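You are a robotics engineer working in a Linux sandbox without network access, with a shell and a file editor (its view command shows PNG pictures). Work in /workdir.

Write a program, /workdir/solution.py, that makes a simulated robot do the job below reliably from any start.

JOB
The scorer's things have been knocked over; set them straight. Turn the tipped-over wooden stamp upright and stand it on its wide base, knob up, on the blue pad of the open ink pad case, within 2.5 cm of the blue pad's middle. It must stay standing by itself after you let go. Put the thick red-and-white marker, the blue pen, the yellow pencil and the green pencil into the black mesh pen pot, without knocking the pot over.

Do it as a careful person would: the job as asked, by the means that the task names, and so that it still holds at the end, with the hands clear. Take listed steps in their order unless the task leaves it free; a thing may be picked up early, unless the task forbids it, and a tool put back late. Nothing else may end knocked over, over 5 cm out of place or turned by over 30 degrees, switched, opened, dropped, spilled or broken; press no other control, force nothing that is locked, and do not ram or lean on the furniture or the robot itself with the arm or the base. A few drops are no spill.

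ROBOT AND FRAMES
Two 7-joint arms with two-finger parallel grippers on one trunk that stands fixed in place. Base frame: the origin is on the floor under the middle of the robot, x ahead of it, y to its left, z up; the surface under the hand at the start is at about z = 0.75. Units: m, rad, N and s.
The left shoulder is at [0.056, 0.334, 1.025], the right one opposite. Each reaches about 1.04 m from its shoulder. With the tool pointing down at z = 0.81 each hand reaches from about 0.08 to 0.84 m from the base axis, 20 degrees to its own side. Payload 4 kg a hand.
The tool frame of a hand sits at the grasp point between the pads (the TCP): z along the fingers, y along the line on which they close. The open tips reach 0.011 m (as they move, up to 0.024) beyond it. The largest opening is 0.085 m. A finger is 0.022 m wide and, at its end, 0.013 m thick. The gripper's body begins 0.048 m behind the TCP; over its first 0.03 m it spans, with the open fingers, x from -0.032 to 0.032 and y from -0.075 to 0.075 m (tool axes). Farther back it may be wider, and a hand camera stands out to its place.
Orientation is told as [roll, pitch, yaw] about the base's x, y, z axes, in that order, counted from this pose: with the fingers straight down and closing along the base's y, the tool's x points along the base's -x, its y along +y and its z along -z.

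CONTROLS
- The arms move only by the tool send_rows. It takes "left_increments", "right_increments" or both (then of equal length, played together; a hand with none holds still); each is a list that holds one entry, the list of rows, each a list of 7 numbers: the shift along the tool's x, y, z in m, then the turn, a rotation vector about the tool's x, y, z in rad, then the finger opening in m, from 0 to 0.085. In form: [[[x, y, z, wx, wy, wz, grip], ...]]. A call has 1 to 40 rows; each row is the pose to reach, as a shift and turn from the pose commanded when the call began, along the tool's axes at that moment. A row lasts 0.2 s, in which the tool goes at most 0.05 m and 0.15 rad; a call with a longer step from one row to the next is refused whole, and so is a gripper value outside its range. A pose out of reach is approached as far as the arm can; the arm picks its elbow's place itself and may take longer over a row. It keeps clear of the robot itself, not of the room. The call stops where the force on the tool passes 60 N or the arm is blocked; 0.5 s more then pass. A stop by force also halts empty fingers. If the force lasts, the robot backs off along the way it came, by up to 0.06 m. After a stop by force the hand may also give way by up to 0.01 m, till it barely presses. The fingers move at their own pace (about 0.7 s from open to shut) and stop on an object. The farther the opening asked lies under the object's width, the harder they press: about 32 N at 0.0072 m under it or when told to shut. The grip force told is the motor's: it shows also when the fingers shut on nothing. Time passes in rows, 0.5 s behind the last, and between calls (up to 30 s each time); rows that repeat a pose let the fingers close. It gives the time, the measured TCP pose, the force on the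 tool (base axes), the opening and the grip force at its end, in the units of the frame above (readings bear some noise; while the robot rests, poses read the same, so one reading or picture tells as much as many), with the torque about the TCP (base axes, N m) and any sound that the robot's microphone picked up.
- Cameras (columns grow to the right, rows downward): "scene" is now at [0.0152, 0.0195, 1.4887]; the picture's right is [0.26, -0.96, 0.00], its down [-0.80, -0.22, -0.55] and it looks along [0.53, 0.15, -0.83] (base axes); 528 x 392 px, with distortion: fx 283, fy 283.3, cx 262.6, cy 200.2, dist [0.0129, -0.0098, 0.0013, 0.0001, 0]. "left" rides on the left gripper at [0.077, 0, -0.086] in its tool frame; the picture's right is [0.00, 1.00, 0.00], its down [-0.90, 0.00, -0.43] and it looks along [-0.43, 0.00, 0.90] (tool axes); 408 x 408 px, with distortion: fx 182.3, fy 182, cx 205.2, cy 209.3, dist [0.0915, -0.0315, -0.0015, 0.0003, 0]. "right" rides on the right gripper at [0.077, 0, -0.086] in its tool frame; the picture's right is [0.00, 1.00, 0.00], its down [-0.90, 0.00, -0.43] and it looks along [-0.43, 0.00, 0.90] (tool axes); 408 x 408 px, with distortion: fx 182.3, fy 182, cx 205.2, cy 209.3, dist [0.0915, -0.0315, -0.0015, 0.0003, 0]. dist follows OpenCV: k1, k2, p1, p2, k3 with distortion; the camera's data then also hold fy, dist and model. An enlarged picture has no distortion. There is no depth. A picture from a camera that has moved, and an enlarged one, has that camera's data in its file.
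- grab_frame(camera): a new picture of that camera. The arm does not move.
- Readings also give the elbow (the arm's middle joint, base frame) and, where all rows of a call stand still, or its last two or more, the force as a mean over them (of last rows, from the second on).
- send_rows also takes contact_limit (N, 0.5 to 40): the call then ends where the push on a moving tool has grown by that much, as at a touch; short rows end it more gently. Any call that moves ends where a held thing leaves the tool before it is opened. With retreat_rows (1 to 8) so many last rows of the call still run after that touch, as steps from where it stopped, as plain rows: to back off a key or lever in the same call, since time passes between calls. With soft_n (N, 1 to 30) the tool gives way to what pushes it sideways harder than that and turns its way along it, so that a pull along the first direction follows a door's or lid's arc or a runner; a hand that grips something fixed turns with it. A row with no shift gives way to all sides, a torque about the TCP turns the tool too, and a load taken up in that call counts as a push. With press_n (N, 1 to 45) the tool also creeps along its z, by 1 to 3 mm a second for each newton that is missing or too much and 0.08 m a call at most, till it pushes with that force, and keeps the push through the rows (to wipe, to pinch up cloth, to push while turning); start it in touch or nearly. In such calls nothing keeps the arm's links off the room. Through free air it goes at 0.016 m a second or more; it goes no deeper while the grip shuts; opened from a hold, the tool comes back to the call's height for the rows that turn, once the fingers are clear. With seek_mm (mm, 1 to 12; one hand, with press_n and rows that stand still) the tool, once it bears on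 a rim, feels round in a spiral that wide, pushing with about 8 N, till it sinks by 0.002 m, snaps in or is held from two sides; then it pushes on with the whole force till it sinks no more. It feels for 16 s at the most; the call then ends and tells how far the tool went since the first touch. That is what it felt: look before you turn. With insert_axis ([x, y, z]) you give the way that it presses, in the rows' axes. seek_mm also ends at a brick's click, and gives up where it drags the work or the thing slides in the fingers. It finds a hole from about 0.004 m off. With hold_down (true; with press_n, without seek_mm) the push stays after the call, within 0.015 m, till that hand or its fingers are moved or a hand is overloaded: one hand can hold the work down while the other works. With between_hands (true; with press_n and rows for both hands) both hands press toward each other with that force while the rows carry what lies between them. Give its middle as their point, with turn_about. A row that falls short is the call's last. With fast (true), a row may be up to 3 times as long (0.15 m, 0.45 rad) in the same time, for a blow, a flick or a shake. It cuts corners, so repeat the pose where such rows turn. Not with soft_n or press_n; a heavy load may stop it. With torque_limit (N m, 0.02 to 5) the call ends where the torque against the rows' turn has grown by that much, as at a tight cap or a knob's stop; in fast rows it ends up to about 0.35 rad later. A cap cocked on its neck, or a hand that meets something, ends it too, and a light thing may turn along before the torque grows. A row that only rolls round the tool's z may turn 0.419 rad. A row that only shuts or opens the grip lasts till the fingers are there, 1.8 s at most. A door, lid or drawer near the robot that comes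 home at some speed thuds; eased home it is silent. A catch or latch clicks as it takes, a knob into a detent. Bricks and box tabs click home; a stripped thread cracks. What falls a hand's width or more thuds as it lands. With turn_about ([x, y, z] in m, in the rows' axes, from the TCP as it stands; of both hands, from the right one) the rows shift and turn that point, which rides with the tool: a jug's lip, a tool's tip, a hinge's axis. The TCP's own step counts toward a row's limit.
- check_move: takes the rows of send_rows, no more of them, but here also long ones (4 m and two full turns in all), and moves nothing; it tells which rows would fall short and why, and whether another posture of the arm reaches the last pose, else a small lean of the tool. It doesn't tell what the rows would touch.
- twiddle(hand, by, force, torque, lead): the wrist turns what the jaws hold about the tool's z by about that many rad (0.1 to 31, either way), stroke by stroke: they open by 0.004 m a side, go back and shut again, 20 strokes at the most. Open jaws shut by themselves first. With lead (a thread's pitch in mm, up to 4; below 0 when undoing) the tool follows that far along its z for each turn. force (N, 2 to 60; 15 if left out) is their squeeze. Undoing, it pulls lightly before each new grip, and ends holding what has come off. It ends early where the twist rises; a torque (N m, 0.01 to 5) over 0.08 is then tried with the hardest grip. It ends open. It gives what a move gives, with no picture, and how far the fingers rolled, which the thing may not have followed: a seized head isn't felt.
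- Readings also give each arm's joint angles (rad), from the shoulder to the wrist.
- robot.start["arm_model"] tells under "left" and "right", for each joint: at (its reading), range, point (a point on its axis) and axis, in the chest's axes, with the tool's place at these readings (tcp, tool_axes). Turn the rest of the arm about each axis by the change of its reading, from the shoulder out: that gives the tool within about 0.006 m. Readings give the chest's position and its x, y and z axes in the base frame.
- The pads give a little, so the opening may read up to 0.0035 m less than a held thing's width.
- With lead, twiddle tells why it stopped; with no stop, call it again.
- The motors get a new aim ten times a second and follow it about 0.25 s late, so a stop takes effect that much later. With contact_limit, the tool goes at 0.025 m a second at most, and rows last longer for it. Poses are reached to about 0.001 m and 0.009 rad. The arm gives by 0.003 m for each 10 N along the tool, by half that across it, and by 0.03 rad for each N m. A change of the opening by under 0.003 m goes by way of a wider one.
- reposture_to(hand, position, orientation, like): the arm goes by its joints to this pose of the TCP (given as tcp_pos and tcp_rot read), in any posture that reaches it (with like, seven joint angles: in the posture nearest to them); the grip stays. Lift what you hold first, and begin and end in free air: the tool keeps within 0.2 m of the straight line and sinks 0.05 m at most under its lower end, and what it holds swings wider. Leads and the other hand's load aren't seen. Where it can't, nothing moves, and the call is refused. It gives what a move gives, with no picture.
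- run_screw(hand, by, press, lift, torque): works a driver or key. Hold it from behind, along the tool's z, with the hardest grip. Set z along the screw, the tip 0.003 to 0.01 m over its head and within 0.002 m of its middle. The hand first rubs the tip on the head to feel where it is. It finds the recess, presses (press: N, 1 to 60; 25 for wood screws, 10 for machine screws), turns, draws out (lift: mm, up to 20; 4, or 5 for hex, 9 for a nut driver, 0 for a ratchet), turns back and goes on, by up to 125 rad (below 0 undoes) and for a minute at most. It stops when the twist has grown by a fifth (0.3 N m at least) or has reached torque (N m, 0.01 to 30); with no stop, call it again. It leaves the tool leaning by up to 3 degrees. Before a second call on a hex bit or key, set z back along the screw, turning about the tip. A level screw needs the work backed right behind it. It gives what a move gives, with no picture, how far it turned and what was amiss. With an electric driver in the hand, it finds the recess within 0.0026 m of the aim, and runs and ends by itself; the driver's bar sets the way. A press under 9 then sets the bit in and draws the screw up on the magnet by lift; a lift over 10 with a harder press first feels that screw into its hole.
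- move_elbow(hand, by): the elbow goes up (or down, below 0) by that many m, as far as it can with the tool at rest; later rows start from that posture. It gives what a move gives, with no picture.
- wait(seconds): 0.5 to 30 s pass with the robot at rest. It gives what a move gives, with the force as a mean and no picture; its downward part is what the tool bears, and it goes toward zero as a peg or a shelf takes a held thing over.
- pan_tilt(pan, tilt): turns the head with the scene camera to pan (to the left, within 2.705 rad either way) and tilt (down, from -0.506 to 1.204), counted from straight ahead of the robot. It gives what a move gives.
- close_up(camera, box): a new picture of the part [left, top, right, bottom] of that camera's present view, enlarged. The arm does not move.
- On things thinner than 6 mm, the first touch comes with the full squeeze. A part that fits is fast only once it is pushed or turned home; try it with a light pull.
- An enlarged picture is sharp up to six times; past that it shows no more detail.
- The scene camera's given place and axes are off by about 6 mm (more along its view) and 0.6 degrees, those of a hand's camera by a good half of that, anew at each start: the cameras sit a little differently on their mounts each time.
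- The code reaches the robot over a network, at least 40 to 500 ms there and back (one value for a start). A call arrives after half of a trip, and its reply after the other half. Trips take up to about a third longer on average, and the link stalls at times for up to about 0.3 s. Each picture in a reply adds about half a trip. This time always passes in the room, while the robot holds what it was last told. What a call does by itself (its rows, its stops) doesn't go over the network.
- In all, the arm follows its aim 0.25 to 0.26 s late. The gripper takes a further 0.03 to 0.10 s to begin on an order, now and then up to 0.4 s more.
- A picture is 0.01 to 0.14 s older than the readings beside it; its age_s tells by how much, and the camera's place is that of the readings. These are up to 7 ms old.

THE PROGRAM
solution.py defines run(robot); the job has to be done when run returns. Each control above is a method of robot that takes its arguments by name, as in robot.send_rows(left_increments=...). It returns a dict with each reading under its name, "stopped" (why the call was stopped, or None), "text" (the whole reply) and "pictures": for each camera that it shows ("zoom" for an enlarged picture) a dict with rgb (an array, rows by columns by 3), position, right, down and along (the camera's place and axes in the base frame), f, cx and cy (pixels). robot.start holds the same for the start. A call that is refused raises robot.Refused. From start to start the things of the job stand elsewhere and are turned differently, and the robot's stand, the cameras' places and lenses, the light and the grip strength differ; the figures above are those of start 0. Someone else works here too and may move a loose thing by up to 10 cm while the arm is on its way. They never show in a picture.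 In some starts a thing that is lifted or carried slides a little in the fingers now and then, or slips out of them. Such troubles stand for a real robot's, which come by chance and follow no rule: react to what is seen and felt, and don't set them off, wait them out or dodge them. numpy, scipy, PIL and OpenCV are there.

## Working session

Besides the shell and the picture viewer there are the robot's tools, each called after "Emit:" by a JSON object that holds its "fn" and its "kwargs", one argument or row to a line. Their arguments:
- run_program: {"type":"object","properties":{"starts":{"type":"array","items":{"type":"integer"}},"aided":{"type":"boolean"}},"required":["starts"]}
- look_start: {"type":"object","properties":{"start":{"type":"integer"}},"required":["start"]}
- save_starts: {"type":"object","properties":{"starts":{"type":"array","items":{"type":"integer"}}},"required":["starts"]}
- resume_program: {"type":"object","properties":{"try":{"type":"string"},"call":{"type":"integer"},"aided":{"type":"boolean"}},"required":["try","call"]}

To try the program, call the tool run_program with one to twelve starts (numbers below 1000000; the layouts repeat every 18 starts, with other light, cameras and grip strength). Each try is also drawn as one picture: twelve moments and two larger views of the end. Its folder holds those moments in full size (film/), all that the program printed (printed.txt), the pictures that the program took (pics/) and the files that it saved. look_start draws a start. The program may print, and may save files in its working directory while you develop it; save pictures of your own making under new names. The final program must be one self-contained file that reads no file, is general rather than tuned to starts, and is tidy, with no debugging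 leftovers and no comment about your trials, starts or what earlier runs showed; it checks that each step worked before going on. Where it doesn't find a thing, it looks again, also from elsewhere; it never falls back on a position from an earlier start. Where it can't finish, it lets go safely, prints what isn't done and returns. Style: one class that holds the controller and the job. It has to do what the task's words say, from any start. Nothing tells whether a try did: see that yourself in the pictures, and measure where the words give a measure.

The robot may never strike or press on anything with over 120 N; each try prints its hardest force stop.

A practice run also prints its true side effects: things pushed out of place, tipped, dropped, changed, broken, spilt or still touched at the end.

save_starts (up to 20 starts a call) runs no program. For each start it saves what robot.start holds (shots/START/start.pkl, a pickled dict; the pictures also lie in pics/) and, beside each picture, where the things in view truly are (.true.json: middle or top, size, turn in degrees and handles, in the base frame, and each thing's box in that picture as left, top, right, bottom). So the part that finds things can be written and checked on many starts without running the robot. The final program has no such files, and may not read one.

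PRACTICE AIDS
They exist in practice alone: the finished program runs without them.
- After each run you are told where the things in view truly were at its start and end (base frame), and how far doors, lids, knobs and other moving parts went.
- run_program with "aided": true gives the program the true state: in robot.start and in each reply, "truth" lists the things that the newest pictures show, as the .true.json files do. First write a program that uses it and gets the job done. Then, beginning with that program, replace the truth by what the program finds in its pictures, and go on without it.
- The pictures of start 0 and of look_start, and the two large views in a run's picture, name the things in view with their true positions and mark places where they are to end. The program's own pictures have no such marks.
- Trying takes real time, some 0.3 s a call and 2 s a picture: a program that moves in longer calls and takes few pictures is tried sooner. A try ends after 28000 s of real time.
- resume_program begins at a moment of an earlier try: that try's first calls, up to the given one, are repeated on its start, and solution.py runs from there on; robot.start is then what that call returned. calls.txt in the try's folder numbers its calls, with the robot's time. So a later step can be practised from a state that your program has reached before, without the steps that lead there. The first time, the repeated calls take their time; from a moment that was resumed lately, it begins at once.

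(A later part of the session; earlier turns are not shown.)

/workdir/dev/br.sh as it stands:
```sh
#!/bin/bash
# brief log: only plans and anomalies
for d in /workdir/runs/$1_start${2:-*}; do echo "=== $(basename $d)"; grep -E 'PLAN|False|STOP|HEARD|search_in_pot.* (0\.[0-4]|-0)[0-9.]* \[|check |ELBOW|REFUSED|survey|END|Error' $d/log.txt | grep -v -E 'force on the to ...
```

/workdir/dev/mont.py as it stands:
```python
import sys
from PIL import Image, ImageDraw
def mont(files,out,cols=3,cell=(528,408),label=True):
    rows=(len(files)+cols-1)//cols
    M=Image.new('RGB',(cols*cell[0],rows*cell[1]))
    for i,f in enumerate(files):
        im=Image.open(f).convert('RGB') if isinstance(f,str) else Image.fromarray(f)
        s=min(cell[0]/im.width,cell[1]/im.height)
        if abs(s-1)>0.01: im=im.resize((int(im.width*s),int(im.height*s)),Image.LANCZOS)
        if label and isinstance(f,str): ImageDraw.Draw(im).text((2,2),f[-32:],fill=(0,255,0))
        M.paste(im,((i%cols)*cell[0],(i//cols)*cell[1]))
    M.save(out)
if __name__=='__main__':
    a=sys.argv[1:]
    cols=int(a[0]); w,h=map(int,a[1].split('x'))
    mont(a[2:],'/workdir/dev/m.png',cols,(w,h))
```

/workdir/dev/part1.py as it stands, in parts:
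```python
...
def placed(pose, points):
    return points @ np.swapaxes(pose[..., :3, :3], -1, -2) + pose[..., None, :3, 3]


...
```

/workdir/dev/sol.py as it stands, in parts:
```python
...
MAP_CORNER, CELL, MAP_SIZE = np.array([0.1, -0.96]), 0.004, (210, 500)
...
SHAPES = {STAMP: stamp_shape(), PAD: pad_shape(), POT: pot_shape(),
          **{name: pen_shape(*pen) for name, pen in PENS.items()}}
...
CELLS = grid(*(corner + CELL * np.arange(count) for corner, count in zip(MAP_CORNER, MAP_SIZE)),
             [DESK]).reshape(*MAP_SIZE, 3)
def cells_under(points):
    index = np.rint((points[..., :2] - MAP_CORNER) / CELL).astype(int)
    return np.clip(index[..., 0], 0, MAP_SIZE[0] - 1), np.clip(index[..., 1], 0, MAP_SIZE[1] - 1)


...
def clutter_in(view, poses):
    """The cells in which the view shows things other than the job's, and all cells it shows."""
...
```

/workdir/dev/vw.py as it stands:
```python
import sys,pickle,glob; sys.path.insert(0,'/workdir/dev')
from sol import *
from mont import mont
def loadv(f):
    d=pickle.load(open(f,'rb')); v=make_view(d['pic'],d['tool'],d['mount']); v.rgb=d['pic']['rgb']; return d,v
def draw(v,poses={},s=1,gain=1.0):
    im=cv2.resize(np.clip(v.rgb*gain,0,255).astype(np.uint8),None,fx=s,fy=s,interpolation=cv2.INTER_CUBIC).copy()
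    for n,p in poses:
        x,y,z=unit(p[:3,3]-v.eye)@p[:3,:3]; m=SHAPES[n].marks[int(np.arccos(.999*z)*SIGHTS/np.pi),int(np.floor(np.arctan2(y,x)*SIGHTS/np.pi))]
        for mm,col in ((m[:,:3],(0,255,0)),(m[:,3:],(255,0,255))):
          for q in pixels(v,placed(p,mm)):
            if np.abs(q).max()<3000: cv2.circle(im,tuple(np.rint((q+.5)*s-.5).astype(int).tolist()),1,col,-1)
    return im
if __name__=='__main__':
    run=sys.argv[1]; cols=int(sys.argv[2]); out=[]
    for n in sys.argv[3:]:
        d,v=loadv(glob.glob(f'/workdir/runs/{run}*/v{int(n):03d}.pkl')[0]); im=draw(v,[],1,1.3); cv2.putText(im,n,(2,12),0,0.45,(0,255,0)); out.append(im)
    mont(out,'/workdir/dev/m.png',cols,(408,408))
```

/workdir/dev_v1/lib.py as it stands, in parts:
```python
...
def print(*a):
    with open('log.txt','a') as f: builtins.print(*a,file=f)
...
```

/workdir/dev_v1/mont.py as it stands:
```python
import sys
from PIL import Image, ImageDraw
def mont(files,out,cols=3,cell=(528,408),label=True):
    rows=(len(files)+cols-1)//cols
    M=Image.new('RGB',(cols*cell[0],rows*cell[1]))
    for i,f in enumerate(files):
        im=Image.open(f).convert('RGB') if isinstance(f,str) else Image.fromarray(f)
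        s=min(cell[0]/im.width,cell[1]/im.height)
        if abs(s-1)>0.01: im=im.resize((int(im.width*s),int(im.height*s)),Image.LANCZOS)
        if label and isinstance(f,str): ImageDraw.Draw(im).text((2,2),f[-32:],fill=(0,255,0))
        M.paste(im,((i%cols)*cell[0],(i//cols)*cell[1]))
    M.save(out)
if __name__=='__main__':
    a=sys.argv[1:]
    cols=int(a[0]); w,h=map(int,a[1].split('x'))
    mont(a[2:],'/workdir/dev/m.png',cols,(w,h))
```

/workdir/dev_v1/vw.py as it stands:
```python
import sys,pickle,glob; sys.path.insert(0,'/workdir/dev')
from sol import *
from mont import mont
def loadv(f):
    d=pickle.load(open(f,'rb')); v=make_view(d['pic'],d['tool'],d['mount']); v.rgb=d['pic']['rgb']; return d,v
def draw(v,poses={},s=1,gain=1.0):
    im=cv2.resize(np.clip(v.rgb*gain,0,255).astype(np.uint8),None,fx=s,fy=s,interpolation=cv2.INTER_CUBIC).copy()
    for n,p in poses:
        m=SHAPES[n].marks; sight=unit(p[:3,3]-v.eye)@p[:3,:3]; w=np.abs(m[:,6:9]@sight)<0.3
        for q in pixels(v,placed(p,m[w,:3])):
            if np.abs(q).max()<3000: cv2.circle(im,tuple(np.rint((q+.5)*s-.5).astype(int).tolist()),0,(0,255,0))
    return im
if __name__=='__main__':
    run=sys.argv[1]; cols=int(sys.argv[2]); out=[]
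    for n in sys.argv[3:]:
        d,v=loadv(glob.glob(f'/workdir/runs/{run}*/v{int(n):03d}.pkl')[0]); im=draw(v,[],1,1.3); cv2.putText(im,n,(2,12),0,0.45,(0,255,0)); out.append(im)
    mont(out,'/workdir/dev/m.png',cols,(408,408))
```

Emit:
{"fn": "run_program", "kwargs": {
  "starts": [233,401,402,403,404,405,406,407,408,409,410,411],
  "aided": true
}}

```text
start 233: the program ran to its end; ended at 387 s after 148 calls; force stops 0; side effects: none; picture: runs/018_start233/film.png
truly, at the start (base frame, m): rubber stamp middle [0.621, 0.119, 0.766], turned 55.0 degrees; ink pad top [0.545, 0.058, 0.764], turned 73.0 degrees; marker pen middle [0.456, 0.337, 0.759], turned 109.0 degrees; pen pot middle [0.516, -0.214, 0.799], turned -134.0 degrees; pen middle [0.528, 0.592, 0.755], turned 44.0 degrees; pencil middle [0.61, -0.418, 0.754], turned 74.0 degrees; pencil middle [0.457, -0.385, 0.754], turned 118.0 degrees; dial middle [0.585, 0.2, 0.798], turned to -0.0 degrees (shut 0.0, open 355.0); kitchen timer middle [0.585, 0.2, 0.767], turned -90.0 degrees; camera shutter middle [0.823, 0.091, 1.225], slid to 0.022 (shut 0.0, open 0.022); ink pad middle [0.51, 0.069, 0.758], turned 73.0 degrees
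truly, at the end (base frame, m): rubber stamp middle [0.542, 0.057, 0.803], turned 90.0 degrees; ink pad top [0.545, 0.058, 0.764], turned 73.0 degrees; marker pen middle [0.519, -0.203, 0.822], turned -105.0 degrees; pen pot middle [0.516, -0.214, 0.799], turned -134.0 degrees; pen middle [0.526, -0.216, 0.814], turned -126.0 degrees; pencil middle [0.524, -0.215, 0.832], turned 32.0 degrees; pencil middle [0.506, -0.194, 0.829], turned -88.0 degrees
truly, parts that move: dial turns from 0 (shut) to 355 (open) degrees: -0 at the start, -0 to -0 on the way, -0 at the end; camera shutter slides from 0 (shut) to 22 (open) mm: 22 at the start, 22 to 22 on the way, 22 at the end; read key slides from 0 (shut) to 2 (open) mm: -0 at the start, -0 to -0 on the way, -0 at the end; hint key slides from 0 (shut) to 2 (open) mm: -0 at the start, -0 to -0 on the way, -0 at the end; new key slides from 0 (shut) to 2 (open) mm: -0 at the start, -0 to -0 on the way, -0 at the end; save key slides from 0 (shut) to 2 (open) mm: -0 at the start, -0 to -0 on the way, -0 at the end; level dial turns from 0 (shut) to 70 (open) degrees: 0 at the start, 0 to 0 on the way, 0 at the end; kitchen scale tare button slides from 0 (shut) to 2 (open) mm: -0 at the start, -0 to -0 on the way, -0 at the end
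All is in its place.

start 401: the program ran to its end; ended at 443 s after 164 calls; force stops 0; side effects: none; picture: runs/018_start401/film.png
truly, at the start (base frame, m): rubber stamp middle [0.65, 0.11, 0.766], turned 20.0 degrees; ink pad top [0.702, -0.008, 0.766], turned 69.0 degrees; marker pen middle [0.546, 0.448, 0.759], turned 120.0 degrees; pen pot middle [0.593, -0.268, 0.799], turned -4.0 degrees; pen middle [0.702, 0.505, 0.756], turned -173.0 degrees; pencil middle [0.5, -0.322, 0.754], turned 99.0 degrees; pencil middle [0.653, -0.427, 0.754], turned 166.0 degrees; dial middle [0.635, 0.201, 0.798], turned to 0.0 degrees (shut 0.0, open 355.0); kitchen timer middle [0.635, 0.201, 0.767], turned -91.0 degrees
truly, at the end (base frame, m): rubber stamp middle [0.701, -0.01, 0.805], turned 70.0 degrees; ink pad top [0.702, -0.009, 0.766], turned 69.0 degrees; marker pen middle [0.602, -0.251, 0.821], turned 52.0 degrees; pen pot middle [0.592, -0.267, 0.799], turned -5.0 degrees; pen middle [0.587, -0.264, 0.813], turned 138.0 degrees; pencil middle [0.57, -0.275, 0.829], turned -34.0 degrees; pencil middle [0.612, -0.272, 0.827], turned 21.0 degrees
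truly, parts that move: dial turns from 0 (shut) to 355 (open) degrees: 0 at the start, 0 to 0 on the way, 0 at the end; read key slides from 0 (shut) to 2 (open) mm: -0 at the start, -0 to -0 on the way, -0 at the end; hint key slides from 0 (shut) to 2 (open) mm: -0 at the start, -0 to -0 on the way, -0 at the end; new key slides from 0 (shut) to 2 (open) mm: -0 at the start, -0 to -0 on the way, -0 at the end; level dial turns from 0 (shut) to 70 (open) degrees: 0 at the start, 0 to 0 on the way, 0 at the end; save key slides from 0 (shut) to 2 (open) mm: -0 at the start, -0 to -0 on the way, -0 at the end; camera shutter slides from 0 (shut) to 22 (open) mm: 22 at the start, 22 to 22 on the way, 22 at the end
All is in its place.

start 402: the program ran to its end; ended at 400 s after 134 calls; force stops 0; side effects: none; picture: runs/018_start402/film.png
truly, at the start (base frame, m): rubber stamp middle [0.55, 0.16, 0.766], turned 20.0 degrees; ink pad top [0.605, 0.075, 0.766], turned 174.0 degrees; marker pen middle [0.522, 0.511, 0.759], turned -101.0 degrees; pen pot middle [0.47, -0.202, 0.799], turned 77.0 degrees; pen middle [0.426, 0.32, 0.755], turned 36.0 degrees; pencil middle [0.593, -0.137, 0.754], turned -69.0 degrees; pencil middle [0.385, -0.193, 0.754], turned 85.0 degrees; dial middle [0.535, 0.251, 0.798], turned to 0.0 degrees (shut 0.0, open 355.0); kitchen timer middle [0.535, 0.251, 0.767], turned -91.0 degrees; camera shutter middle [0.773, 0.141, 1.225], slid to 0.022 (shut 0.0, open 0.022)
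truly, at the end (base frame, m): rubber stamp middle [0.612, 0.076, 0.805], turned 167.0 degrees; ink pad top [0.605, 0.075, 0.766], turned 174.0 degrees; marker pen middle [0.471, -0.209, 0.821], turned -83.0 degrees; pen pot middle [0.47, -0.202, 0.799], turned 78.0 degrees; pen middle [0.459, -0.205, 0.813], turned 74.0 degrees; pencil middle [0.49, -0.178, 0.839], turned -118.0 degrees; pencil middle [0.499, -0.19, 0.84], turned 33.0 degrees
truly, parts that move: dial turns from 0 (shut) to 355 (open) degrees: 0 at the start, 0 to 0 on the way, 0 at the end; camera shutter slides from 0 (shut) to 22 (open) mm: 22 at the start, 22 to 22 on the way, 22 at the end; read key slides from 0 (shut) to 2 (open) mm: -0 at the start, -0 to -0 on the way, -0 at the end; new key slides from 0 (shut) to 2 (open) mm: -0 at the start, -0 to -0 on the way, -0 at the end; save key slides from 0 (shut) to 2 (open) mm: -0 at the start, -0 to -0 on the way, -0 at the end; level dial turns from 0 (shut) to 70 (open) degrees: 0 at the start, 0 to 0 on the way, 0 at the end; hint key slides from 0 (shut) to 2 (open) mm: -0 at the start, -0 to -0 on the way, -0 at the end
All is in its place.

start 403: the program ran to its end; ended at 360 s after 137 calls; force stops 0; side effects: none; picture: runs/018_start403/film.png
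truly, at the start (base frame, m): rubber stamp middle [0.594, 0.104, 0.772], turned 9.0 degrees; ink pad top [0.645, 0.036, 0.766], turned 128.0 degrees; marker pen middle [0.597, 0.314, 0.759], turned 124.0 degrees; pen pot middle [0.468, -0.228, 0.799], turned -69.0 degrees; pen middle [0.631, 0.49, 0.755], turned -122.0 degrees; pencil middle [0.676, -0.37, 0.754], turned 80.0 degrees; pencil middle [0.545, -0.401, 0.754], turned 53.0 degrees; dial middle [0.585, 0.201, 0.798], turned to 0.0 degrees (shut 0.0, open 355.0); kitchen timer middle [0.585, 0.201, 0.767], turned -89.0 degrees; ink pad middle [0.617, 0.014, 0.76], turned 128.0 degrees; camera shutter middle [0.823, 0.091, 1.225], slid to 0.022 (shut 0.0, open 0.022)
truly, at the end (base frame, m): rubber stamp middle [0.644, 0.038, 0.805], turned 98.0 degrees; ink pad top [0.646, 0.037, 0.766], turned 128.0 degrees; marker pen middle [0.469, -0.226, 0.822], turned -165.0 degrees; pen pot middle [0.468, -0.228, 0.799], turned -69.0 degrees; pen middle [0.484, -0.229, 0.815], turned -70.0 degrees; pencil middle [0.464, -0.21, 0.827], turned 69.0 degrees; pencil middle [0.451, -0.223, 0.826], turned -47.0 degrees
truly, parts that move: dial turns from 0 (shut) to 355 (open) degrees: 0 at the start, 0 to 0 on the way, 0 at the end; camera shutter slides from 0 (shut) to 22 (open) mm: 22 at the start, 22 to 22 on the way, 22 at the end; hint key slides from 0 (shut) to 2 (open) mm: -0 at the start, -0 to -0 on the way, -0 at the end; read key slides from 0 (shut) to 2 (open) mm: -0 at the start, -0 to -0 on the way, -0 at the end; new key slides from 0 (shut) to 2 (open) mm: -0 at the start, -0 to -0 on the way, -0 at the end; save key slides from 0 (shut) to 2 (open) mm: -0 at the start, -0 to -0 on the way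, -0 at the end; level dial turns from 0 (shut) to 70 (open) degrees: 0 at the start, 0 to 0 on the way, 0 at the end
All is in its place.

start 404: the program ran to its end; ended at 418 s after 168 calls; force stops 0; side effects: none; picture: runs/018_start404/film.png
truly, at the start (base frame, m): rubber stamp middle [0.598, 0.128, 0.766], turned 22.0 degrees; ink pad top [0.589, 0.015, 0.765], turned -89.0 degrees; marker pen middle [0.637, 0.489, 0.759], turned -20.0 degrees; pen pot middle [0.638, -0.234, 0.799], turned -167.0 degrees; pen middle [0.528, 0.619, 0.755], turned 9.0 degrees; pencil middle [0.483, -0.29, 0.754], turned 88.0 degrees; pencil middle [0.614, -0.327, 0.754], turned -11.0 degrees; dial middle [0.585, 0.2, 0.798], turned to 0.0 degrees (shut 0.0, open 355.0); ink pad middle [0.625, 0.016, 0.76], turned -89.0 degrees; kitchen timer middle [0.585, 0.2, 0.767], turned -90.0 degrees
truly, at the end (base frame, m): rubber stamp middle [0.587, 0.014, 0.804], turned 90.0 degrees; ink pad top [0.589, 0.015, 0.765], turned -89.0 degrees; marker pen middle [0.644, -0.253, 0.821], turned 96.0 degrees; pen pot middle [0.638, -0.234, 0.799], turned -167.0 degrees; pen middle [0.642, -0.238, 0.813], turned 175.0 degrees; pencil middle [0.662, -0.222, 0.831], turned 146.0 degrees; pencil middle [0.625, -0.249, 0.827], turned 88.0 degrees
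truly, parts that move: dial turns from 0 (shut) to 355 (open) degrees: 0 at the start, 0 to 0 on the way, 0 at the end; level dial turns from 0 (shut) to 70 (open) degrees: 0 at the start, 0 to 0 on the way, 0 at the end; save key slides from 0 (shut) to 2 (open) mm: -0 at the start, -0 to -0 on the way, -0 at the end; new key slides from 0 (shut) to 2 (open) mm: -0 at the start, -0 to -0 on the way, -0 at the end; hint key slides from 0 (shut) to 2 (open) mm: -0 at the start, -0 to -0 on the way, -0 at the end; read key slides from 0 (shut) to 2 (open) mm: -0 at the start, -0 to -0 on the way, -0 at the end
All is in its place.

start 405: the program ran to its end; ended at 400 s after 147 calls; force stops 0; side effects: none; picture: runs/018_start405/film.png
truly, at the start (base frame, m): rubber stamp middle [0.6, 0.11, 0.766], turned 20.0 degrees; ink pad top [0.519, -0.048, 0.764], turned -161.0 degrees; marker pen middle [0.572, 0.521, 0.759], turned 142.0 degrees; pen pot middle [0.472, -0.344, 0.799], turned 86.0 degrees; pen middle [0.634, 0.356, 0.755], turned 175.0 degrees; pencil middle [0.661, -0.348, 0.754], turned 92.0 degrees; pencil middle [0.581, -0.363, 0.754], turned 119.0 degrees; dial middle [0.585, 0.201, 0.798], turned to 0.0 degrees (shut 0.0, open 355.0); kitchen timer middle [0.585, 0.201, 0.767], turned -91.0 degrees; ink pad middle [0.531, -0.082, 0.758], turned -161.0 degrees
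truly, at the end (base frame, m): rubber stamp middle [0.52, -0.041, 0.803], turned 15.0 degrees; ink pad top [0.519, -0.048, 0.764], turned -161.0 degrees; marker pen middle [0.471, -0.345, 0.822], turned -106.0 degrees; pen pot middle [0.472, -0.344, 0.799], turned 86.0 degrees; pen middle [0.458, -0.343, 0.814], turned -123.0 degrees; pencil middle [0.474, -0.365, 0.828], turned -124.0 degrees; pencil middle [0.465, -0.321, 0.831], turned -44.0 degrees
truly, parts that move: dial turns from 0 (shut) to 355 (open) degrees: 0 at the start, 0 to 0 on the way, 0 at the end; read key slides from 0 (shut) to 2 (open) mm: -0 at the start, -0 to -0 on the way, -0 at the end; hint key slides from 0 (shut) to 2 (open) mm: -0 at the start, -0 to -0 on the way, -0 at the end; new key slides from 0 (shut) to 2 (open) mm: -0 at the start, -0 to -0 on the way, -0 at the end; save key slides from 0 (shut) to 2 (open) mm: -0 at the start, -0 to -0 on the way, -0 at the end; level dial turns from 0 (shut) to 70 (open) degrees: 0 at the start, 0 to 0 on the way, 0 at the end; kitchen scale tare button slides from 0 (shut) to 2 (open) mm: -0 at the start, -0 to -0 on the way, -0 at the end
All is in its place.

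start 406: the program ran to its end; ended at 407 s after 156 calls; force stops 0; side effects: timer was pushed out of place; picture: runs/018_start406/film.png
truly, at the start (base frame, m): rubber stamp middle [0.55, 0.11, 0.766], turned 20.0 degrees; ink pad top [0.417, -0.169, 0.764], turned -17.0 degrees; marker pen middle [0.609, 0.22, 0.759], turned 100.0 degrees; pen pot middle [0.406, -0.28, 0.799], turned -88.0 degrees; pen middle [0.471, 0.438, 0.755], turned -47.0 degrees; pencil middle [0.625, -0.264, 0.754], turned 85.0 degrees; pencil middle [0.475, -0.365, 0.754], turned 176.0 degrees; ink pad middle [0.427, -0.134, 0.758], turned -17.0 degrees; new key middle [0.749, -0.262, 0.781], slid to -0.0 (shut 0.0, open 0.002); level dial middle [0.747, -0.34, 0.788], turned to 0.0 degrees (shut 0.0, open 70.0); save key middle [0.749, -0.296, 0.781], slid to -0.0 (shut 0.0, open 0.002); hint key middle [0.749, -0.228, 0.781], slid to -0.0 (shut 0.0, open 0.002); camera shutter middle [0.773, 0.091, 1.225], slid to 0.022 (shut 0.0, open 0.022); dial middle [0.535, 0.201, 0.798], turned to 0.0 degrees (shut 0.0, open 355.0); read key middle [0.749, -0.194, 0.782], slid to -0.0 (shut 0.0, open 0.002); key box middle [0.745, -0.27, 0.765], turned -90.0 degrees
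truly, at the end (base frame, m): rubber stamp middle [0.41, -0.166, 0.803], turned -21.0 degrees; ink pad top [0.417, -0.169, 0.764], turned -17.0 degrees; marker pen middle [0.388, -0.289, 0.821], turned -176.0 degrees; pen pot middle [0.406, -0.28, 0.799], turned -88.0 degrees; pen middle [0.406, -0.285, 0.813], turned 93.0 degrees; pencil middle [0.405, -0.286, 0.831], turned 117.0 degrees; pencil middle [0.418, -0.299, 0.83], turned -73.0 degrees
truly, parts that move: new key slides from 0 (shut) to 2 (open) mm: -0 at the start, -0 to -0 on the way, -0 at the end; level dial turns from 0 (shut) to 70 (open) degrees: 0 at the start, 0 to 0 on the way, 0 at the end; save key slides from 0 (shut) to 2 (open) mm: -0 at the start, -0 to -0 on the way, -0 at the end; hint key slides from 0 (shut) to 2 (open) mm: -0 at the start, -0 to -0 on the way, -0 at the end; camera shutter slides from 0 (shut) to 22 (open) mm: 22 at the start, 22 to 22 on the way, 22 at the end; dial turns from 0 (shut) to 355 (open) degrees: 0 at the start, 0 to 2.4 on the way, 1 at the end; read key slides from 0 (shut) to 2 (open) mm: -0 at the start, -0 to -0 on the way, -0 at the end
All is in its place.

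start 407: the program ran to its end; ended at 385 s after 150 calls; force stops 0; side effects: none; picture: runs/018_start407/film.png
truly, at the start (base frame, m): rubber stamp middle [0.586, 0.151, 0.789], turned 14.0 degrees; ink pad top [0.624, 0.018, 0.764], turned 5.0 degrees; marker pen middle [0.468, 0.432, 0.759], turned -5.0 degrees; pen pot middle [0.653, -0.216, 0.799], turned -131.0 degrees; pen middle [0.65, 0.51, 0.755], turned 148.0 degrees; pencil middle [0.657, -0.42, 0.754], turned 81.0 degrees; pencil middle [0.577, -0.372, 0.754], turned -58.0 degrees; dial middle [0.585, 0.2, 0.798], turned to 0.0 degrees (shut 0.0, open 355.0); kitchen timer middle [0.585, 0.2, 0.767], turned -90.0 degrees
truly, at the end (base frame, m): rubber stamp middle [0.622, 0.018, 0.803], turned 3.0 degrees; ink pad top [0.625, 0.018, 0.764], turned 5.0 degrees; marker pen middle [0.653, -0.217, 0.822], turned 110.0 degrees; pen pot middle [0.653, -0.216, 0.799], turned -131.0 degrees; pen middle [0.641, -0.208, 0.815], turned -145.0 degrees; pencil middle [0.651, -0.196, 0.826], turned -48.0 degrees; pencil middle [0.673, -0.214, 0.827], turned -136.0 degrees
truly, parts that move: dial turns from 0 (shut) to 355 (open) degrees: 0 at the start, 0 to 0 on the way, 0 at the end; read key slides from 0 (shut) to 2 (open) mm: -0 at the start, -0 to -0 on the way, -0 at the end; hint key slides from 0 (shut) to 2 (open) mm: -0 at the start, -0 to -0 on the way, -0 at the end; new key slides from 0 (shut) to 2 (open) mm: -0 at the start, -0 to -0 on the way, -0 at the end; save key slides from 0 (shut) to 2 (open) mm: -0 at the start, -0 to -0 on the way, -0 at the end; level dial turns from 0 (shut) to 70 (open) degrees: 0 at the start, 0 to 0 on the way, 0 at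 the end; kitchen scale tare button slides from 0 (shut) to 2 (open) mm: -0 at the start, -0 to -0 on the way, -0 at the end
All is in its place.

start 408: the program ran to its end; ended at 352 s after 128 calls; force stops 0; side effects: none; picture: runs/018_start408/film.png
truly, at the start (base frame, m): rubber stamp middle [0.586, 0.177, 0.766], turned 11.0 degrees; ink pad top [0.541, 0.079, 0.764], turned -108.0 degrees; marker pen middle [0.598, 0.617, 0.759], turned -2.0 degrees; pen pot middle [0.531, -0.174, 0.799], turned 35.0 degrees; pen middle [0.481, 0.315, 0.755], turned 109.0 degrees; pencil middle [0.654, -0.306, 0.754], turned -18.0 degrees; pencil middle [0.505, -0.35, 0.754], turned -90.0 degrees; dial middle [0.585, 0.25, 0.798], turned to 0.0 degrees (shut 0.0, open 355.0); ink pad middle [0.575, 0.068, 0.758], turned -108.0 degrees; kitchen timer middle [0.585, 0.25, 0.767], turned -90.0 degrees
truly, at the end (base frame, m): rubber stamp middle [0.534, 0.077, 0.803], turned 72.0 degrees; ink pad top [0.541, 0.078, 0.764], turned -107.0 degrees; marker pen middle [0.522, -0.19, 0.821], turned 42.0 degrees; pen pot middle [0.531, -0.174, 0.799], turned 35.0 degrees; pen middle [0.54, -0.178, 0.813], turned -69.0 degrees; pencil middle [0.543, -0.165, 0.825], turned -164.0 degrees; pencil middle [0.524, -0.181, 0.833], turned -70.0 degrees
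truly, parts that move: dial turns from 0 (shut) to 355 (open) degrees: 0 at the start, 0 to 0 on the way, 0 at the end; read key slides from 0 (shut) to 2 (open) mm: -0 at the start, -0 to -0 on the way, -0 at the end; hint key slides from 0 (shut) to 2 (open) mm: -0 at the start, -0 to -0 on the way, -0 at the end; new key slides from 0 (shut) to 2 (open) mm: -0 at the start, -0 to -0 on the way, -0 at the end; save key slides from 0 (shut) to 2 (open) mm: -0 at the start, -0 to -0 on the way, -0 at the end; level dial turns from 0 (shut) to 70 (open) degrees: 0 at the start, 0 to 0 on the way, 0 at the end; camera shutter slides from 0 (shut) to 22 (open) mm: 22 at the start, 22 to 22 on the way, 22 at the end
All is in its place.

start 409: the program ran to its end; ended at 356 s after 131 calls; force stops 0; side effects: none; picture: runs/018_start409/film.png
truly, at the start (base frame, m): rubber stamp middle [0.6, 0.16, 0.766], turned 20.0 degrees; ink pad top [0.496, 0.012, 0.764], turned -174.0 degrees; marker pen middle [0.446, 0.483, 0.759], turned 106.0 degrees; pen pot middle [0.579, -0.358, 0.799], turned -119.0 degrees; pen middle [0.502, 0.256, 0.755], turned -113.0 degrees; pencil middle [0.666, -0.194, 0.754], turned 91.0 degrees; pencil middle [0.434, -0.366, 0.754], turned -86.0 degrees; dial middle [0.585, 0.251, 0.798], turned to 0.0 degrees (shut 0.0, open 355.0); kitchen timer middle [0.585, 0.251, 0.767], turned -91.0 degrees; ink pad middle [0.5, -0.024, 0.758], turned -174.0 degrees; camera shutter middle [0.823, 0.141, 1.225], slid to 0.022 (shut 0.0, open 0.022)
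truly, at the end (base frame, m): rubber stamp middle [0.499, 0.011, 0.803], turned -177.0 degrees; ink pad top [0.496, 0.012, 0.764], turned -174.0 degrees; marker pen middle [0.576, -0.354, 0.821], turned -84.0 degrees; pen pot middle [0.579, -0.358, 0.799], turned -119.0 degrees; pen middle [0.565, -0.358, 0.814], turned 116.0 degrees; pencil middle [0.583, -0.337, 0.828], turned 119.0 degrees; pencil middle [0.56, -0.374, 0.832], turned -178.0 degrees
truly, parts that move: dial turns from 0 (shut) to 355 (open) degrees: 0 at the start, 0 to 0 on the way, 0 at the end; camera shutter slides from 0 (shut) to 22 (open) mm: 22 at the start, 22 to 22 on the way, 22 at the end; new key slides from 0 (shut) to 2 (open) mm: -0 at the start, -0 to -0 on the way, -0 at the end; level dial turns from 0 (shut) to 70 (open) degrees: 0 at the start, 0 to 0 on the way, 0 at the end; kitchen scale tare button slides from 0 (shut) to 2 (open) mm: -0 at the start, -0 to -0 on the way, -0 at the end; save key slides from 0 (shut) to 2 (open) mm: -0 at the start, -0 to -0 on the way, -0 at the end; hint key slides from 0 (shut) to 2 (open) mm: -0 at the start, -0 to -0 on the way, -0 at the end; read key slides from 0 (shut) to 2 (open) mm: -0 at the start, -0 to -0 on the way, -0 at the end
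All is in its place.

start 410: the program ran to its end; ended at 467 s after 177 calls; force stops 0; side effects: none; picture: runs/018_start410/film.png
truly, at the start (base frame, m): rubber stamp middle [0.599, 0.22, 0.766], turned 29.0 degrees; ink pad top [0.559, 0.073, 0.764], turned -8.0 degrees; marker pen middle [0.484, 0.489, 0.759], turned 14.0 degrees; pen pot middle [0.688, -0.183, 0.799], turned 154.0 degrees; pen middle [0.461, 0.609, 0.755], turned 100.0 degrees; pencil middle [0.55, -0.137, 0.754], turned 105.0 degrees; pencil middle [0.554, -0.289, 0.754], turned 163.0 degrees; ink pad middle [0.563, 0.109, 0.758], turned -8.0 degrees; dial middle [0.585, 0.301, 0.798], turned to 0.0 degrees (shut 0.0, open 355.0); camera shutter middle [0.823, 0.191, 1.225], slid to 0.022 (shut 0.0, open 0.022); kitchen timer middle [0.585, 0.301, 0.767], turned -89.0 degrees
truly, at the end (base frame, m): rubber stamp middle [0.558, 0.073, 0.803], turned -167.0 degrees; ink pad top [0.559, 0.073, 0.764], turned -8.0 degrees; marker pen middle [0.678, -0.199, 0.82], turned -112.0 degrees; pen pot middle [0.688, -0.183, 0.799], turned 154.0 degrees; pen middle [0.687, -0.175, 0.814], turned -26.0 degrees; pencil middle [0.673, -0.157, 0.836], turned 164.0 degrees; pencil middle [0.702, -0.184, 0.84], turned 58.0 degrees
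truly, parts that move: dial turns from 0 (shut) to 355 (open) degrees: 0 at the start, 0 to 0 on the way, 0 at the end; camera shutter slides from 0 (shut) to 22 (open) mm: 22 at the start, 22 to 22 on the way, 22 at the end; new key slides from 0 (shut) to 2 (open) mm: -0 at the start, -0 to -0 on the way, -0 at the end; save key slides from 0 (shut) to 2 (open) mm: -0 at the start, -0 to -0 on the way, -0 at the end; level dial turns from 0 (shut) to 70 (open) degrees: 0 at the start, 0 to 0 on the way, 0 at the end; hint key slides from 0 (shut) to 2 (open) mm: -0 at the start, -0 to -0 on the way, -0 at the end; read key slides from 0 (shut) to 2 (open) mm: -0 at the start, -0 to -0 on the way, -0 at the end
All is in its place.

start 411: the program ran to its end; ended at 517 s after 213 calls; force stops 0; side effects: none; picture: runs/018_start411/film.png
truly, at the start (base frame, m): rubber stamp middle [0.601, 0.155, 0.769], turned 53.0 degrees; ink pad top [0.595, 0.064, 0.765], turned -37.0 degrees; marker pen middle [0.599, 0.473, 0.759], turned -66.0 degrees; pen pot middle [0.652, -0.224, 0.799], turned 7.0 degrees; pen middle [0.538, 0.66, 0.755], turned -153.0 degrees; pencil middle [0.61, -0.322, 0.754], turned 5.0 degrees; pencil middle [0.439, -0.109, 0.754], turned 87.0 degrees; dial middle [0.585, 0.25, 0.798], turned to -0.0 degrees (shut 0.0, open 355.0); kitchen timer middle [0.585, 0.25, 0.767], turned -90.0 degrees; camera shutter middle [0.823, 0.141, 1.225], slid to 0.022 (shut 0.0, open 0.022); ink pad middle [0.617, 0.092, 0.76], turned -37.0 degrees
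truly, at the end (base frame, m): rubber stamp middle [0.591, 0.062, 0.804], turned 160.0 degrees; ink pad top [0.595, 0.063, 0.765], turned -37.0 degrees; marker pen middle [0.646, -0.223, 0.822], turned -128.0 degrees; pen pot middle [0.652, -0.224, 0.799], turned 7.0 degrees; pen middle [0.644, -0.21, 0.814], turned -180.0 degrees; pencil middle [0.666, -0.215, 0.826], turned -120.0 degrees; pencil middle [0.678, -0.215, 0.832], turned 76.0 degrees
truly, parts that move: dial turns from 0 (shut) to 355 (open) degrees: -0 at the start, -0 to 0.5 on the way, 0.5 at the end; camera shutter slides from 0 (shut) to 22 (open) mm: 22 at the start, 22 to 22 on the way, 22 at the end; read key slides from 0 (shut) to 2 (open) mm: -0 at the start, -0 to -0 on the way, -0 at the end; hint key slides from 0 (shut) to 2 (open) mm: -0 at the start, -0 to -0 on the way, -0 at the end; new key slides from 0 (shut) to 2 (open) mm: -0 at the start, -0 to -0 on the way, -0 at the end; save key slides from 0 (shut) to 2 (open) mm: -0 at the start, -0 to -0 on the way, -0 at the end; level dial turns from 0 (shut) to 70 (open) degrees: 0 at the start, 0 to 0 on the way, 0 at the end
All is in its place.
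```

```bash
cd /workdir; dev/br.sh 018 | grep -v -E 'PLAN .* [0-4]\.[0-9] [0-9]|deliver = False|check (right|left)'
```

```text
=== 018_start233
 10 45.9 PLAN stamp left 8.2 RELOC 12@146->12@-116
 13 59.5 pick = False
 18 64.4 PLAN stamp left 6.7 RELOC 0@-33->0@62
 80 216.9 PLAN blue pen left 5.3 30@44->61@-101
148 386.7 END
=== 018_start401
 10 46.0 PLAN stamp left 7.0 RELOC 0@-70->0@176
 54 168.4 STOP row 11 (left hand): the held thing left the tool
 61 181.0 sip marker 0.02  tilt 30 err [ -12 -656 53] 
 78 226.0 STOP row 16 (left hand): the held thing left the tool
 84 238.9 spot pen pot False 0.22  tilt 0 err [ 0 -1 0]  1s
110 303.4 spot pen pot False 0.37  tilt 0 err [ 0 -1 0]  1s
133 362.6 spot pen pot False 0.16  tilt 0 err [ 0 -1 0]  0s
157 420.3 spot pen pot False 0.14  tilt 0 err [ 1 -2 0]  1s
164 442.8 END
=== 018_start402
 61 190.5 pick = False
134 399.5 END
=== 018_start403
 10 45.6 PLAN stamp left 6.5 RELOC 4@-81->4@-159
111 291.1 sip marker 0.47  tilt 12 err [ 5 -1 -2] 
133 341.6 sip marker 0.45  tilt 18 err [ 7 -1 -4] 
137 359.5 END
=== 018_start404
 40 116.3 STOP row 9 (left hand): the held thing left the tool
 47 127.8 sip marker 0.02  tilt 32 err [ 6 -659 52] 
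 76 191.4 PLAN blue pen left 6.4 20@8->75@-70
 84 210.5 STOP row 14 (left hand): the held thing left the tool
 91 221.7 sip blue pen 0.18  tilt 21 err [ 70 -762 64] 
 95 229.7 PLAN blue pen left 6.7 20@20->70@3
168 418.2 END
=== 018_start405
 56 164.5 PLAN blue pen left 6.7 20@-6->70@-83
 61 180.2 pick = False
 72 202.0 pick = False
109 298.5 ELBOW raised [0.0924, -0.7145, 1.1932] clock: 298.5 left_tcp_pos: [0.3688, 0.6203, 1.0983]
147 400.2 END
=== 018_start406
 75 202.6 sip marker 0.49  tilt 12 err [-4 0 -1] 
 83 224.7 pick = False
107 278.1 sip marker 0.43  tilt 17 err [-1 1 -3] 
110 285.1 PLAN green pencil right 15.3 20@176->70@80
123 326.4 line_up = False
125 329.4 spot pen pot False 0.03  tilt 0 err [0 1 0]  0s
153 394.2 sip marker 0.42  tilt 14 err [-2 -2 -2] 
153 394.2 sip green pencil 0.46  tilt 29 err [ 3 1 -1] 
156 407.1 END
=== 018_start407
 28 86.4 PLAN marker left 6.0 36@175->59@-91
 32 102.0 pick = False
 38 111.8 PLAN marker left 5.7 20@5->69@-87
 70 188.6 STOP row 9 (left hand): the held thing left the tool
 77 200.8 sip blue pen 0.17  tilt 148 err [ -64 -605 56] 
150 384.9 END
=== 018_start408
104 287.4 ELBOW right 
105 289.3 ELBOW raised [0.2165, -0.7025, 1.1362] clock: 289.3 left_tcp_pos: [0.3768, 0.6218, 1.0906]
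128 352.1 END
=== 018_start409
 22 79.6 line_up = False
128 341.9 sip green pencil 0.29  tilt 146 err [-15 -4 -3] 
131 356.0 END
=== 018_start410
 10 46.0 PLAN stamp left 8.2 RELOC 0@-61->0@-164
 46 137.1 PLAN marker left 6.8 RELOC 0@-166->0@-71
 91 246.5 pick = False
132 348.8 line_up = False
148 383.4 sip blue pen 0.46  tilt 146 err [-4 3 -1] 
177 466.4 END
=== 018_start411
 10 45.0 PLAN stamp left 8.2 RELOC 6@145->6@59
 37 114.3 line_up = False
 59 155.4 pick = False
 71 179.1 STOP row 8 (left hand): the held thing left the tool
 78 190.2 sip marker 0.02  tilt 31 err [ 41 -724 53] 
 90 218.6 STOP row 19 (left hand): the held thing left the tool
 97 230.2 sip marker 0.03  tilt 151 err [ 24 -499 53] 
101 238.0 PLAN marker left 6.8 RELOC 0@-28->0@-150
145 351.5 PLAN blue pen left 5.7 20@28->78@-87
165 400.2 sip blue pen 0.43  tilt 17 err [16 -2 8] 
188 448.8 sip blue pen 0.30  tilt 145 err [11 -6 -2] 
209 499.1 sip blue pen 0.30  tilt 145 err [12 -5 -2] 
213 517.1 END
```

```bash
cd /workdir; sed -n '1,/^ 77 /p' runs/018_start406/log.txt | grep -v -E ' look (left|right)|changed by as|= True|reposture' | sed -E 's/ +/ /g; s/ttilt [A-Za-z0-9]+//' | cut -c1-150; python3 - <<'E'
import pickle,glob
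for run in ('406',):
  for f in sorted(glob.glob(f'/workdir/runs/018_start{run}/v*.pkl')): print(f[-7:-4],end=' ')
E
```

```text
 0 0.0 mount {'left': array([ 0.3, -0.2, -3.2]), 'right': array([ 4. , 7.3, -4.4])}
 0 0.0 survey
 6 16.6 spot ink pad True 0.52 [ 0.412 -0.167 0.765] tilt 0 err [-5 2 1]  2s
 6 16.6 spot pen pot True 0.75 [ 0.406 -0.281 0.799] tilt 0 err [ 0 -1 0]  8s
 6 16.6 spot stamp True 0.75 [0.549 0.109 0.766] tilt 90 err [-1 -1 0]  6s
 6 16.6 spot marker True 0.90 [0.608 0.22 0.759] tilt 90 err [-1 0 0]  2s
 6 16.6 spot blue pen True 0.96 [0.473 0.437 0.755] tilt 90 err [ 2 -1 0]  1s
 6 16.6 spot yellow pencil True 0.87 [ 0.628 -0.261 0.754] tilt 90 err [3 3 0]  2s
 6 16.6 spot green pencil True 0.94 [ 0.475 -0.366 0.754] tilt 90 err [ 0 -1 0]  1s
 6 16.6 put_away stamp
 9 45.8 spot stamp True 0.95 [0.55 0.111 0.766] tilt 90 err [0 1 0]  1s
 11 51.2 PLAN stamp right 0.6 38@110->52@-106 open 0.055 at [0.56 0.081 0.778] to [ 0.416 -0.155 0.836]
 11 51.2 pick
 15 62.0 refine stamp 0.68 d [ 1. -1. -0.] [0.549 0.109 0.766] tilt 90 err [-1 -1 0] 
 16 64.0 fingers 0.0 -> 0.0304 tcp [0.561 0.083 0.775]
 17 66.0 deliver
 20 75.2 line_up
 21 75.2 refine_held d [ 0. 0. -1.4] [-1. 0. 0.] 0.42 [ 0.414 -0.163 0.819] tilt 1 err [2 1 1] 
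 21 75.2 refine ink pad 0.75 d [4. 4. 0.] [ 0.417 -0.162 0.765] tilt 0 err [0 7 1] 
 22 77.6 follow short by [ 0. 0. 13.] 0.01 rad w 0.0304 F [0.1, -0.1, 1.4]
 23 78.6 fingers 0.06 -> 0.0596 tcp [ 0.417 -0.157 0.834]
 24 80.4 check_pad
 26 84.4 spot ink pad True 0.77 [ 0.416 -0.169 0.765] tilt 0 err [-1 0 1]  0s
 26 84.4 spot stamp True 0.94 [ 0.41 -0.166 0.804] tilt 0 err [0 0 1]  2s
 26 84.4 put_away marker
 29 93.0 spot marker True 0.90 [0.606 0.222 0.759] tilt 90 err [-3 2 0]  0s
 30 93.0 PLAN marker left 1.3 36@-78->52@-126 open 0.040 at [0.597 0.266 0.777] to [ 0.416 -0.272 0.875]
 30 93.0 pick
 33 106.3 follow short by [-1. -0. 1.] 0.01 rad w 0.0402 F [-0.7, -0.5, 1.2]
 35 107.9 refine marker 0.93 d [ 1. -2. 0.] [0.607 0.22 0.759] tilt 91 err [-2 0 0] 
 36 109.3 fingers 0.0 -> 0.0202 tcp [0.596 0.265 0.777]
 37 111.3 deliver
 41 122.6 line_up
 42 122.6 refine_held d [1.6 0. 1.2] [0. 0. 0.] 0.55 [ 0.403 -0.287 0.919] tilt 3 err [ 0 0 -1] 
 42 122.6 refine pen pot 0.47 d [-3. 1. 0.] [ 0.403 -0.279 0.799] tilt 0 err [-3 1 0] 
 44 129.9 fingers 0.04 -> 0.0399 tcp [ 0.415 -0.273 0.879]
 45 131.7 check_pot marker
 48 139.7 spot pen pot True 0.71 [ 0.406 -0.28 0.799] tilt 0 err [0 0 0]  0s
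 50 142.1 search_in_pot marker 0.65 [ 0.407 -0.288 0.821] tilt 3 err [-2 -1 0] 
 50 142.1 potted {'marker'}
 50 142.1 put_away blue pen
 53 149.1 spot blue pen True 1.00 [0.473 0.44 0.755] tilt 90 err [2 2 0]  0s
 54 149.1 PLAN blue pen left 2.2 36@-47->53@-81 open 0.032 at [0.438 0.477 0.777] to [ 0.413 -0.243 0.904]
 54 149.1 pick
 57 160.6 follow short by [-1. 0. 2.] 0.00 rad w 0.0324 F [-0.4, -0.1, -0.3]
 59 162.2 refine blue pen 1.00 d [ 0. -2. -0.] [0.473 0.438 0.755] tilt 90 err [2 0 0] 
 60 163.7 fingers 0.0 -> 0.0119 tcp [0.437 0.477 0.778]
 61 165.7 deliver
 65 180.4 line_up
 66 180.4 refine_held d [ 2.4 -0. 1.7] [0. 0. 0.] 0.02 [ 0.419 -0.265 0.92 ] tilt 174 err [ 1 -2 -3] 
 66 180.4 refine pen pot 0.50 d [-2. -1. 0.] [ 0.403 -0.281 0.799] tilt 0 err [-3 -1 0] 
 68 187.1 fingers 0.032 -> 0.0316 tcp [ 0.411 -0.244 0.907]
 69 188.9 check_pot blue pen
 73 198.1 spot pen pot True 0.54 [ 0.406 -0.28 0.799] tilt 0 err [0 0 0]  1s
 75 202.6 search_in_pot marker 0.49 [ 0.385 -0.289 0.82 ] tilt 12 err [-4 0 -1] 
 75 202.6 search_in_pot blue pen 0.53 [ 0.407 -0.297 0.819] tilt 157 err [ -1 -12 6] 
 75 202.6 potted {'marker', 'blue pen'}
 75 202.6 put_away yellow pencil
003 004 005 006 009 015 021 026 029 035 042 048 050 053 059 066 073 075 077 083 087 093 099 105 107 109 116 123 125 133 139 145 151 153 155 
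```

View /workdir/runs/018_start406/film.png

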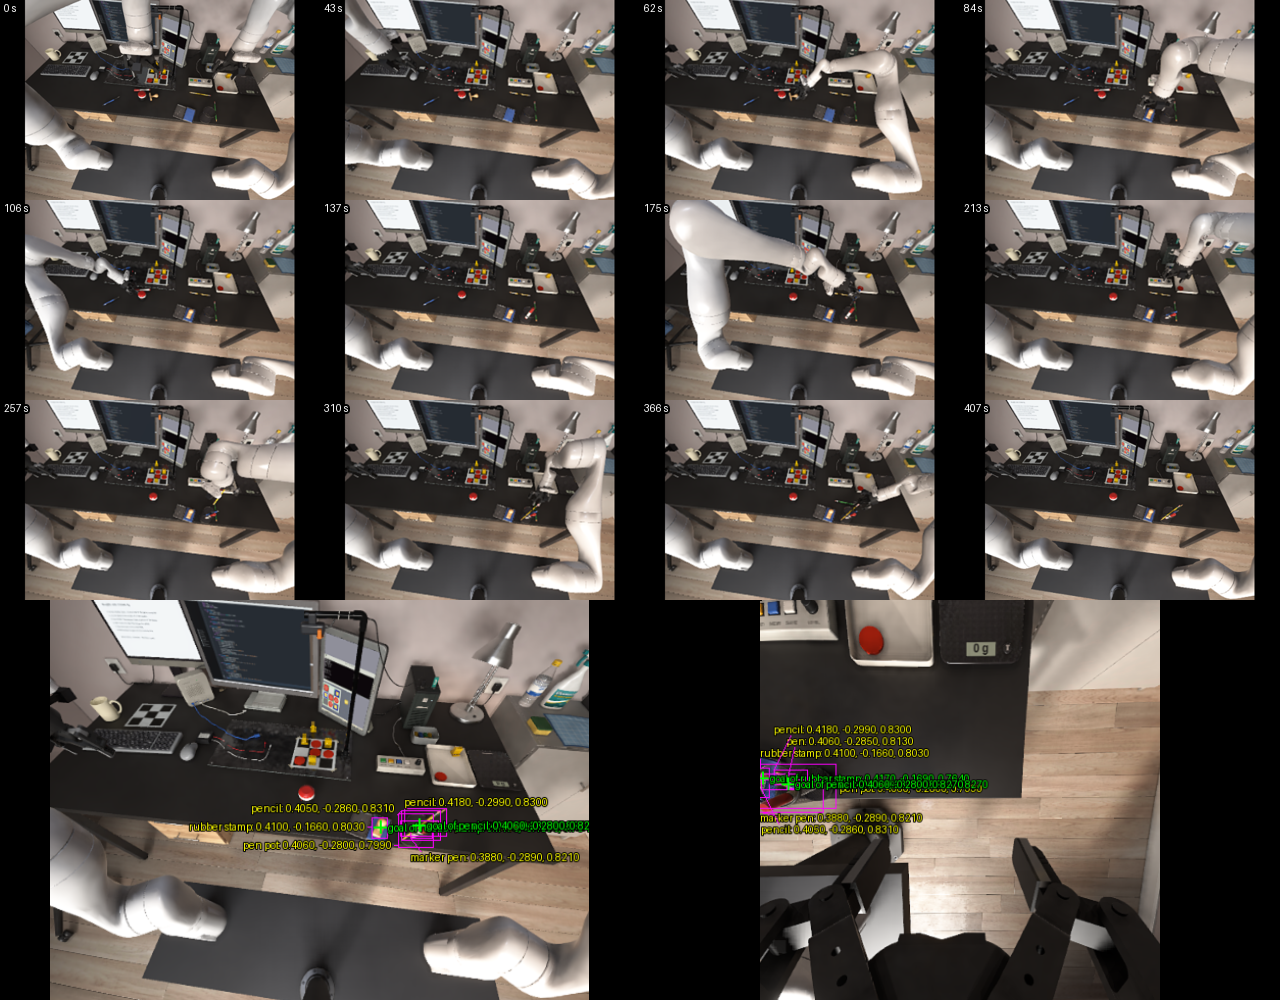

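```bash
cd /workdir/dev; cat > t11.py <<'E'
from vw import *
run=sys.argv[1]; ns=[int(a) for a in sys.argv[3:]]; planat=int(sys.argv[2])
L=lambda n: loadv(f'/workdir/runs/{run}/v{n:03d}.pkl')
clutter=np.zeros(MAP_SIZE,bool); out=[]
def show(c,d,extra=None):
    im=np.dstack([c*200]*3).astype(np.uint8)
    for n,p in d['poses'].items(): im[cells_under(placed(p,SHAPES[n].body))]=(0,160,255)
    if extra is not None: im[cells_under(extra)]=(255,255,0)
    return cv2.resize(im[50:170,200:400][::-1,::-1],None,fx=2,fy=2,interpolation=0)
d9,_=L(ns[4]); 
tk=[clutter_in(L(n)[1],d9['poses']) for n in ns[:4]]
taken,seen=np.swapaxes(tk,0,1); on=seen.any(0)&(CELLS[...,0]>d9['front']+.025); clutter[on]=taken.any(0)[on]; out.append(show(clutter,d9))
for n in ns[4:]:
    d,v=L(n); t,s=clutter_in(v,d['poses']); on=s&(CELLS[...,0]>d['front']+.025); clutter[on]=t[on]; out.append(show(clutter,d)); out.append(draw(v,[],1,1.2))
dp,_=L(planat); pl=dp['plan']; pts=placed(pl.carry@pl.held,SHAPES[pl.name].body)
out.append(show(clutter,d,pts[:,::12].reshape(-1,3)))
np.set_printoptions(precision=3,suppress=True)
for k,P in zip(pl.carry[:12],pts): print(k[:3,3],P.mean(0),'low %.3f'%P[:,2].min())
mont(out,'/workdir/dev/m.png',4,(400,300))
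E
python3 t11.py 018_start406 59 3 4 5 6 9 29 53
```

```text
[0.438 0.477 0.793] [0.473 0.44  0.771] low 0.766
[0.463 0.445 0.796] [0.5   0.409 0.774] low 0.768
[0.478 0.412 0.798] [0.517 0.379 0.776] low 0.771
[0.49  0.38  0.801] [0.53  0.348 0.778] low 0.772
[0.499 0.347 0.803] [0.54  0.317 0.779] low 0.771
[0.508 0.315 0.806] [0.549 0.287 0.782] low 0.771
[0.515 0.282 0.812] [0.557 0.256 0.786] low 0.771
[0.52  0.249 0.818] [0.562 0.225 0.79 ] low 0.772
[0.525 0.217 0.824] [0.567 0.195 0.795] low 0.773
[0.528 0.184 0.831] [0.569 0.164 0.8  ] low 0.773
[0.53  0.152 0.838] [0.57  0.134 0.805] low 0.773
[0.531 0.12  0.846] [0.57  0.103 0.81 ] low 0.773
```

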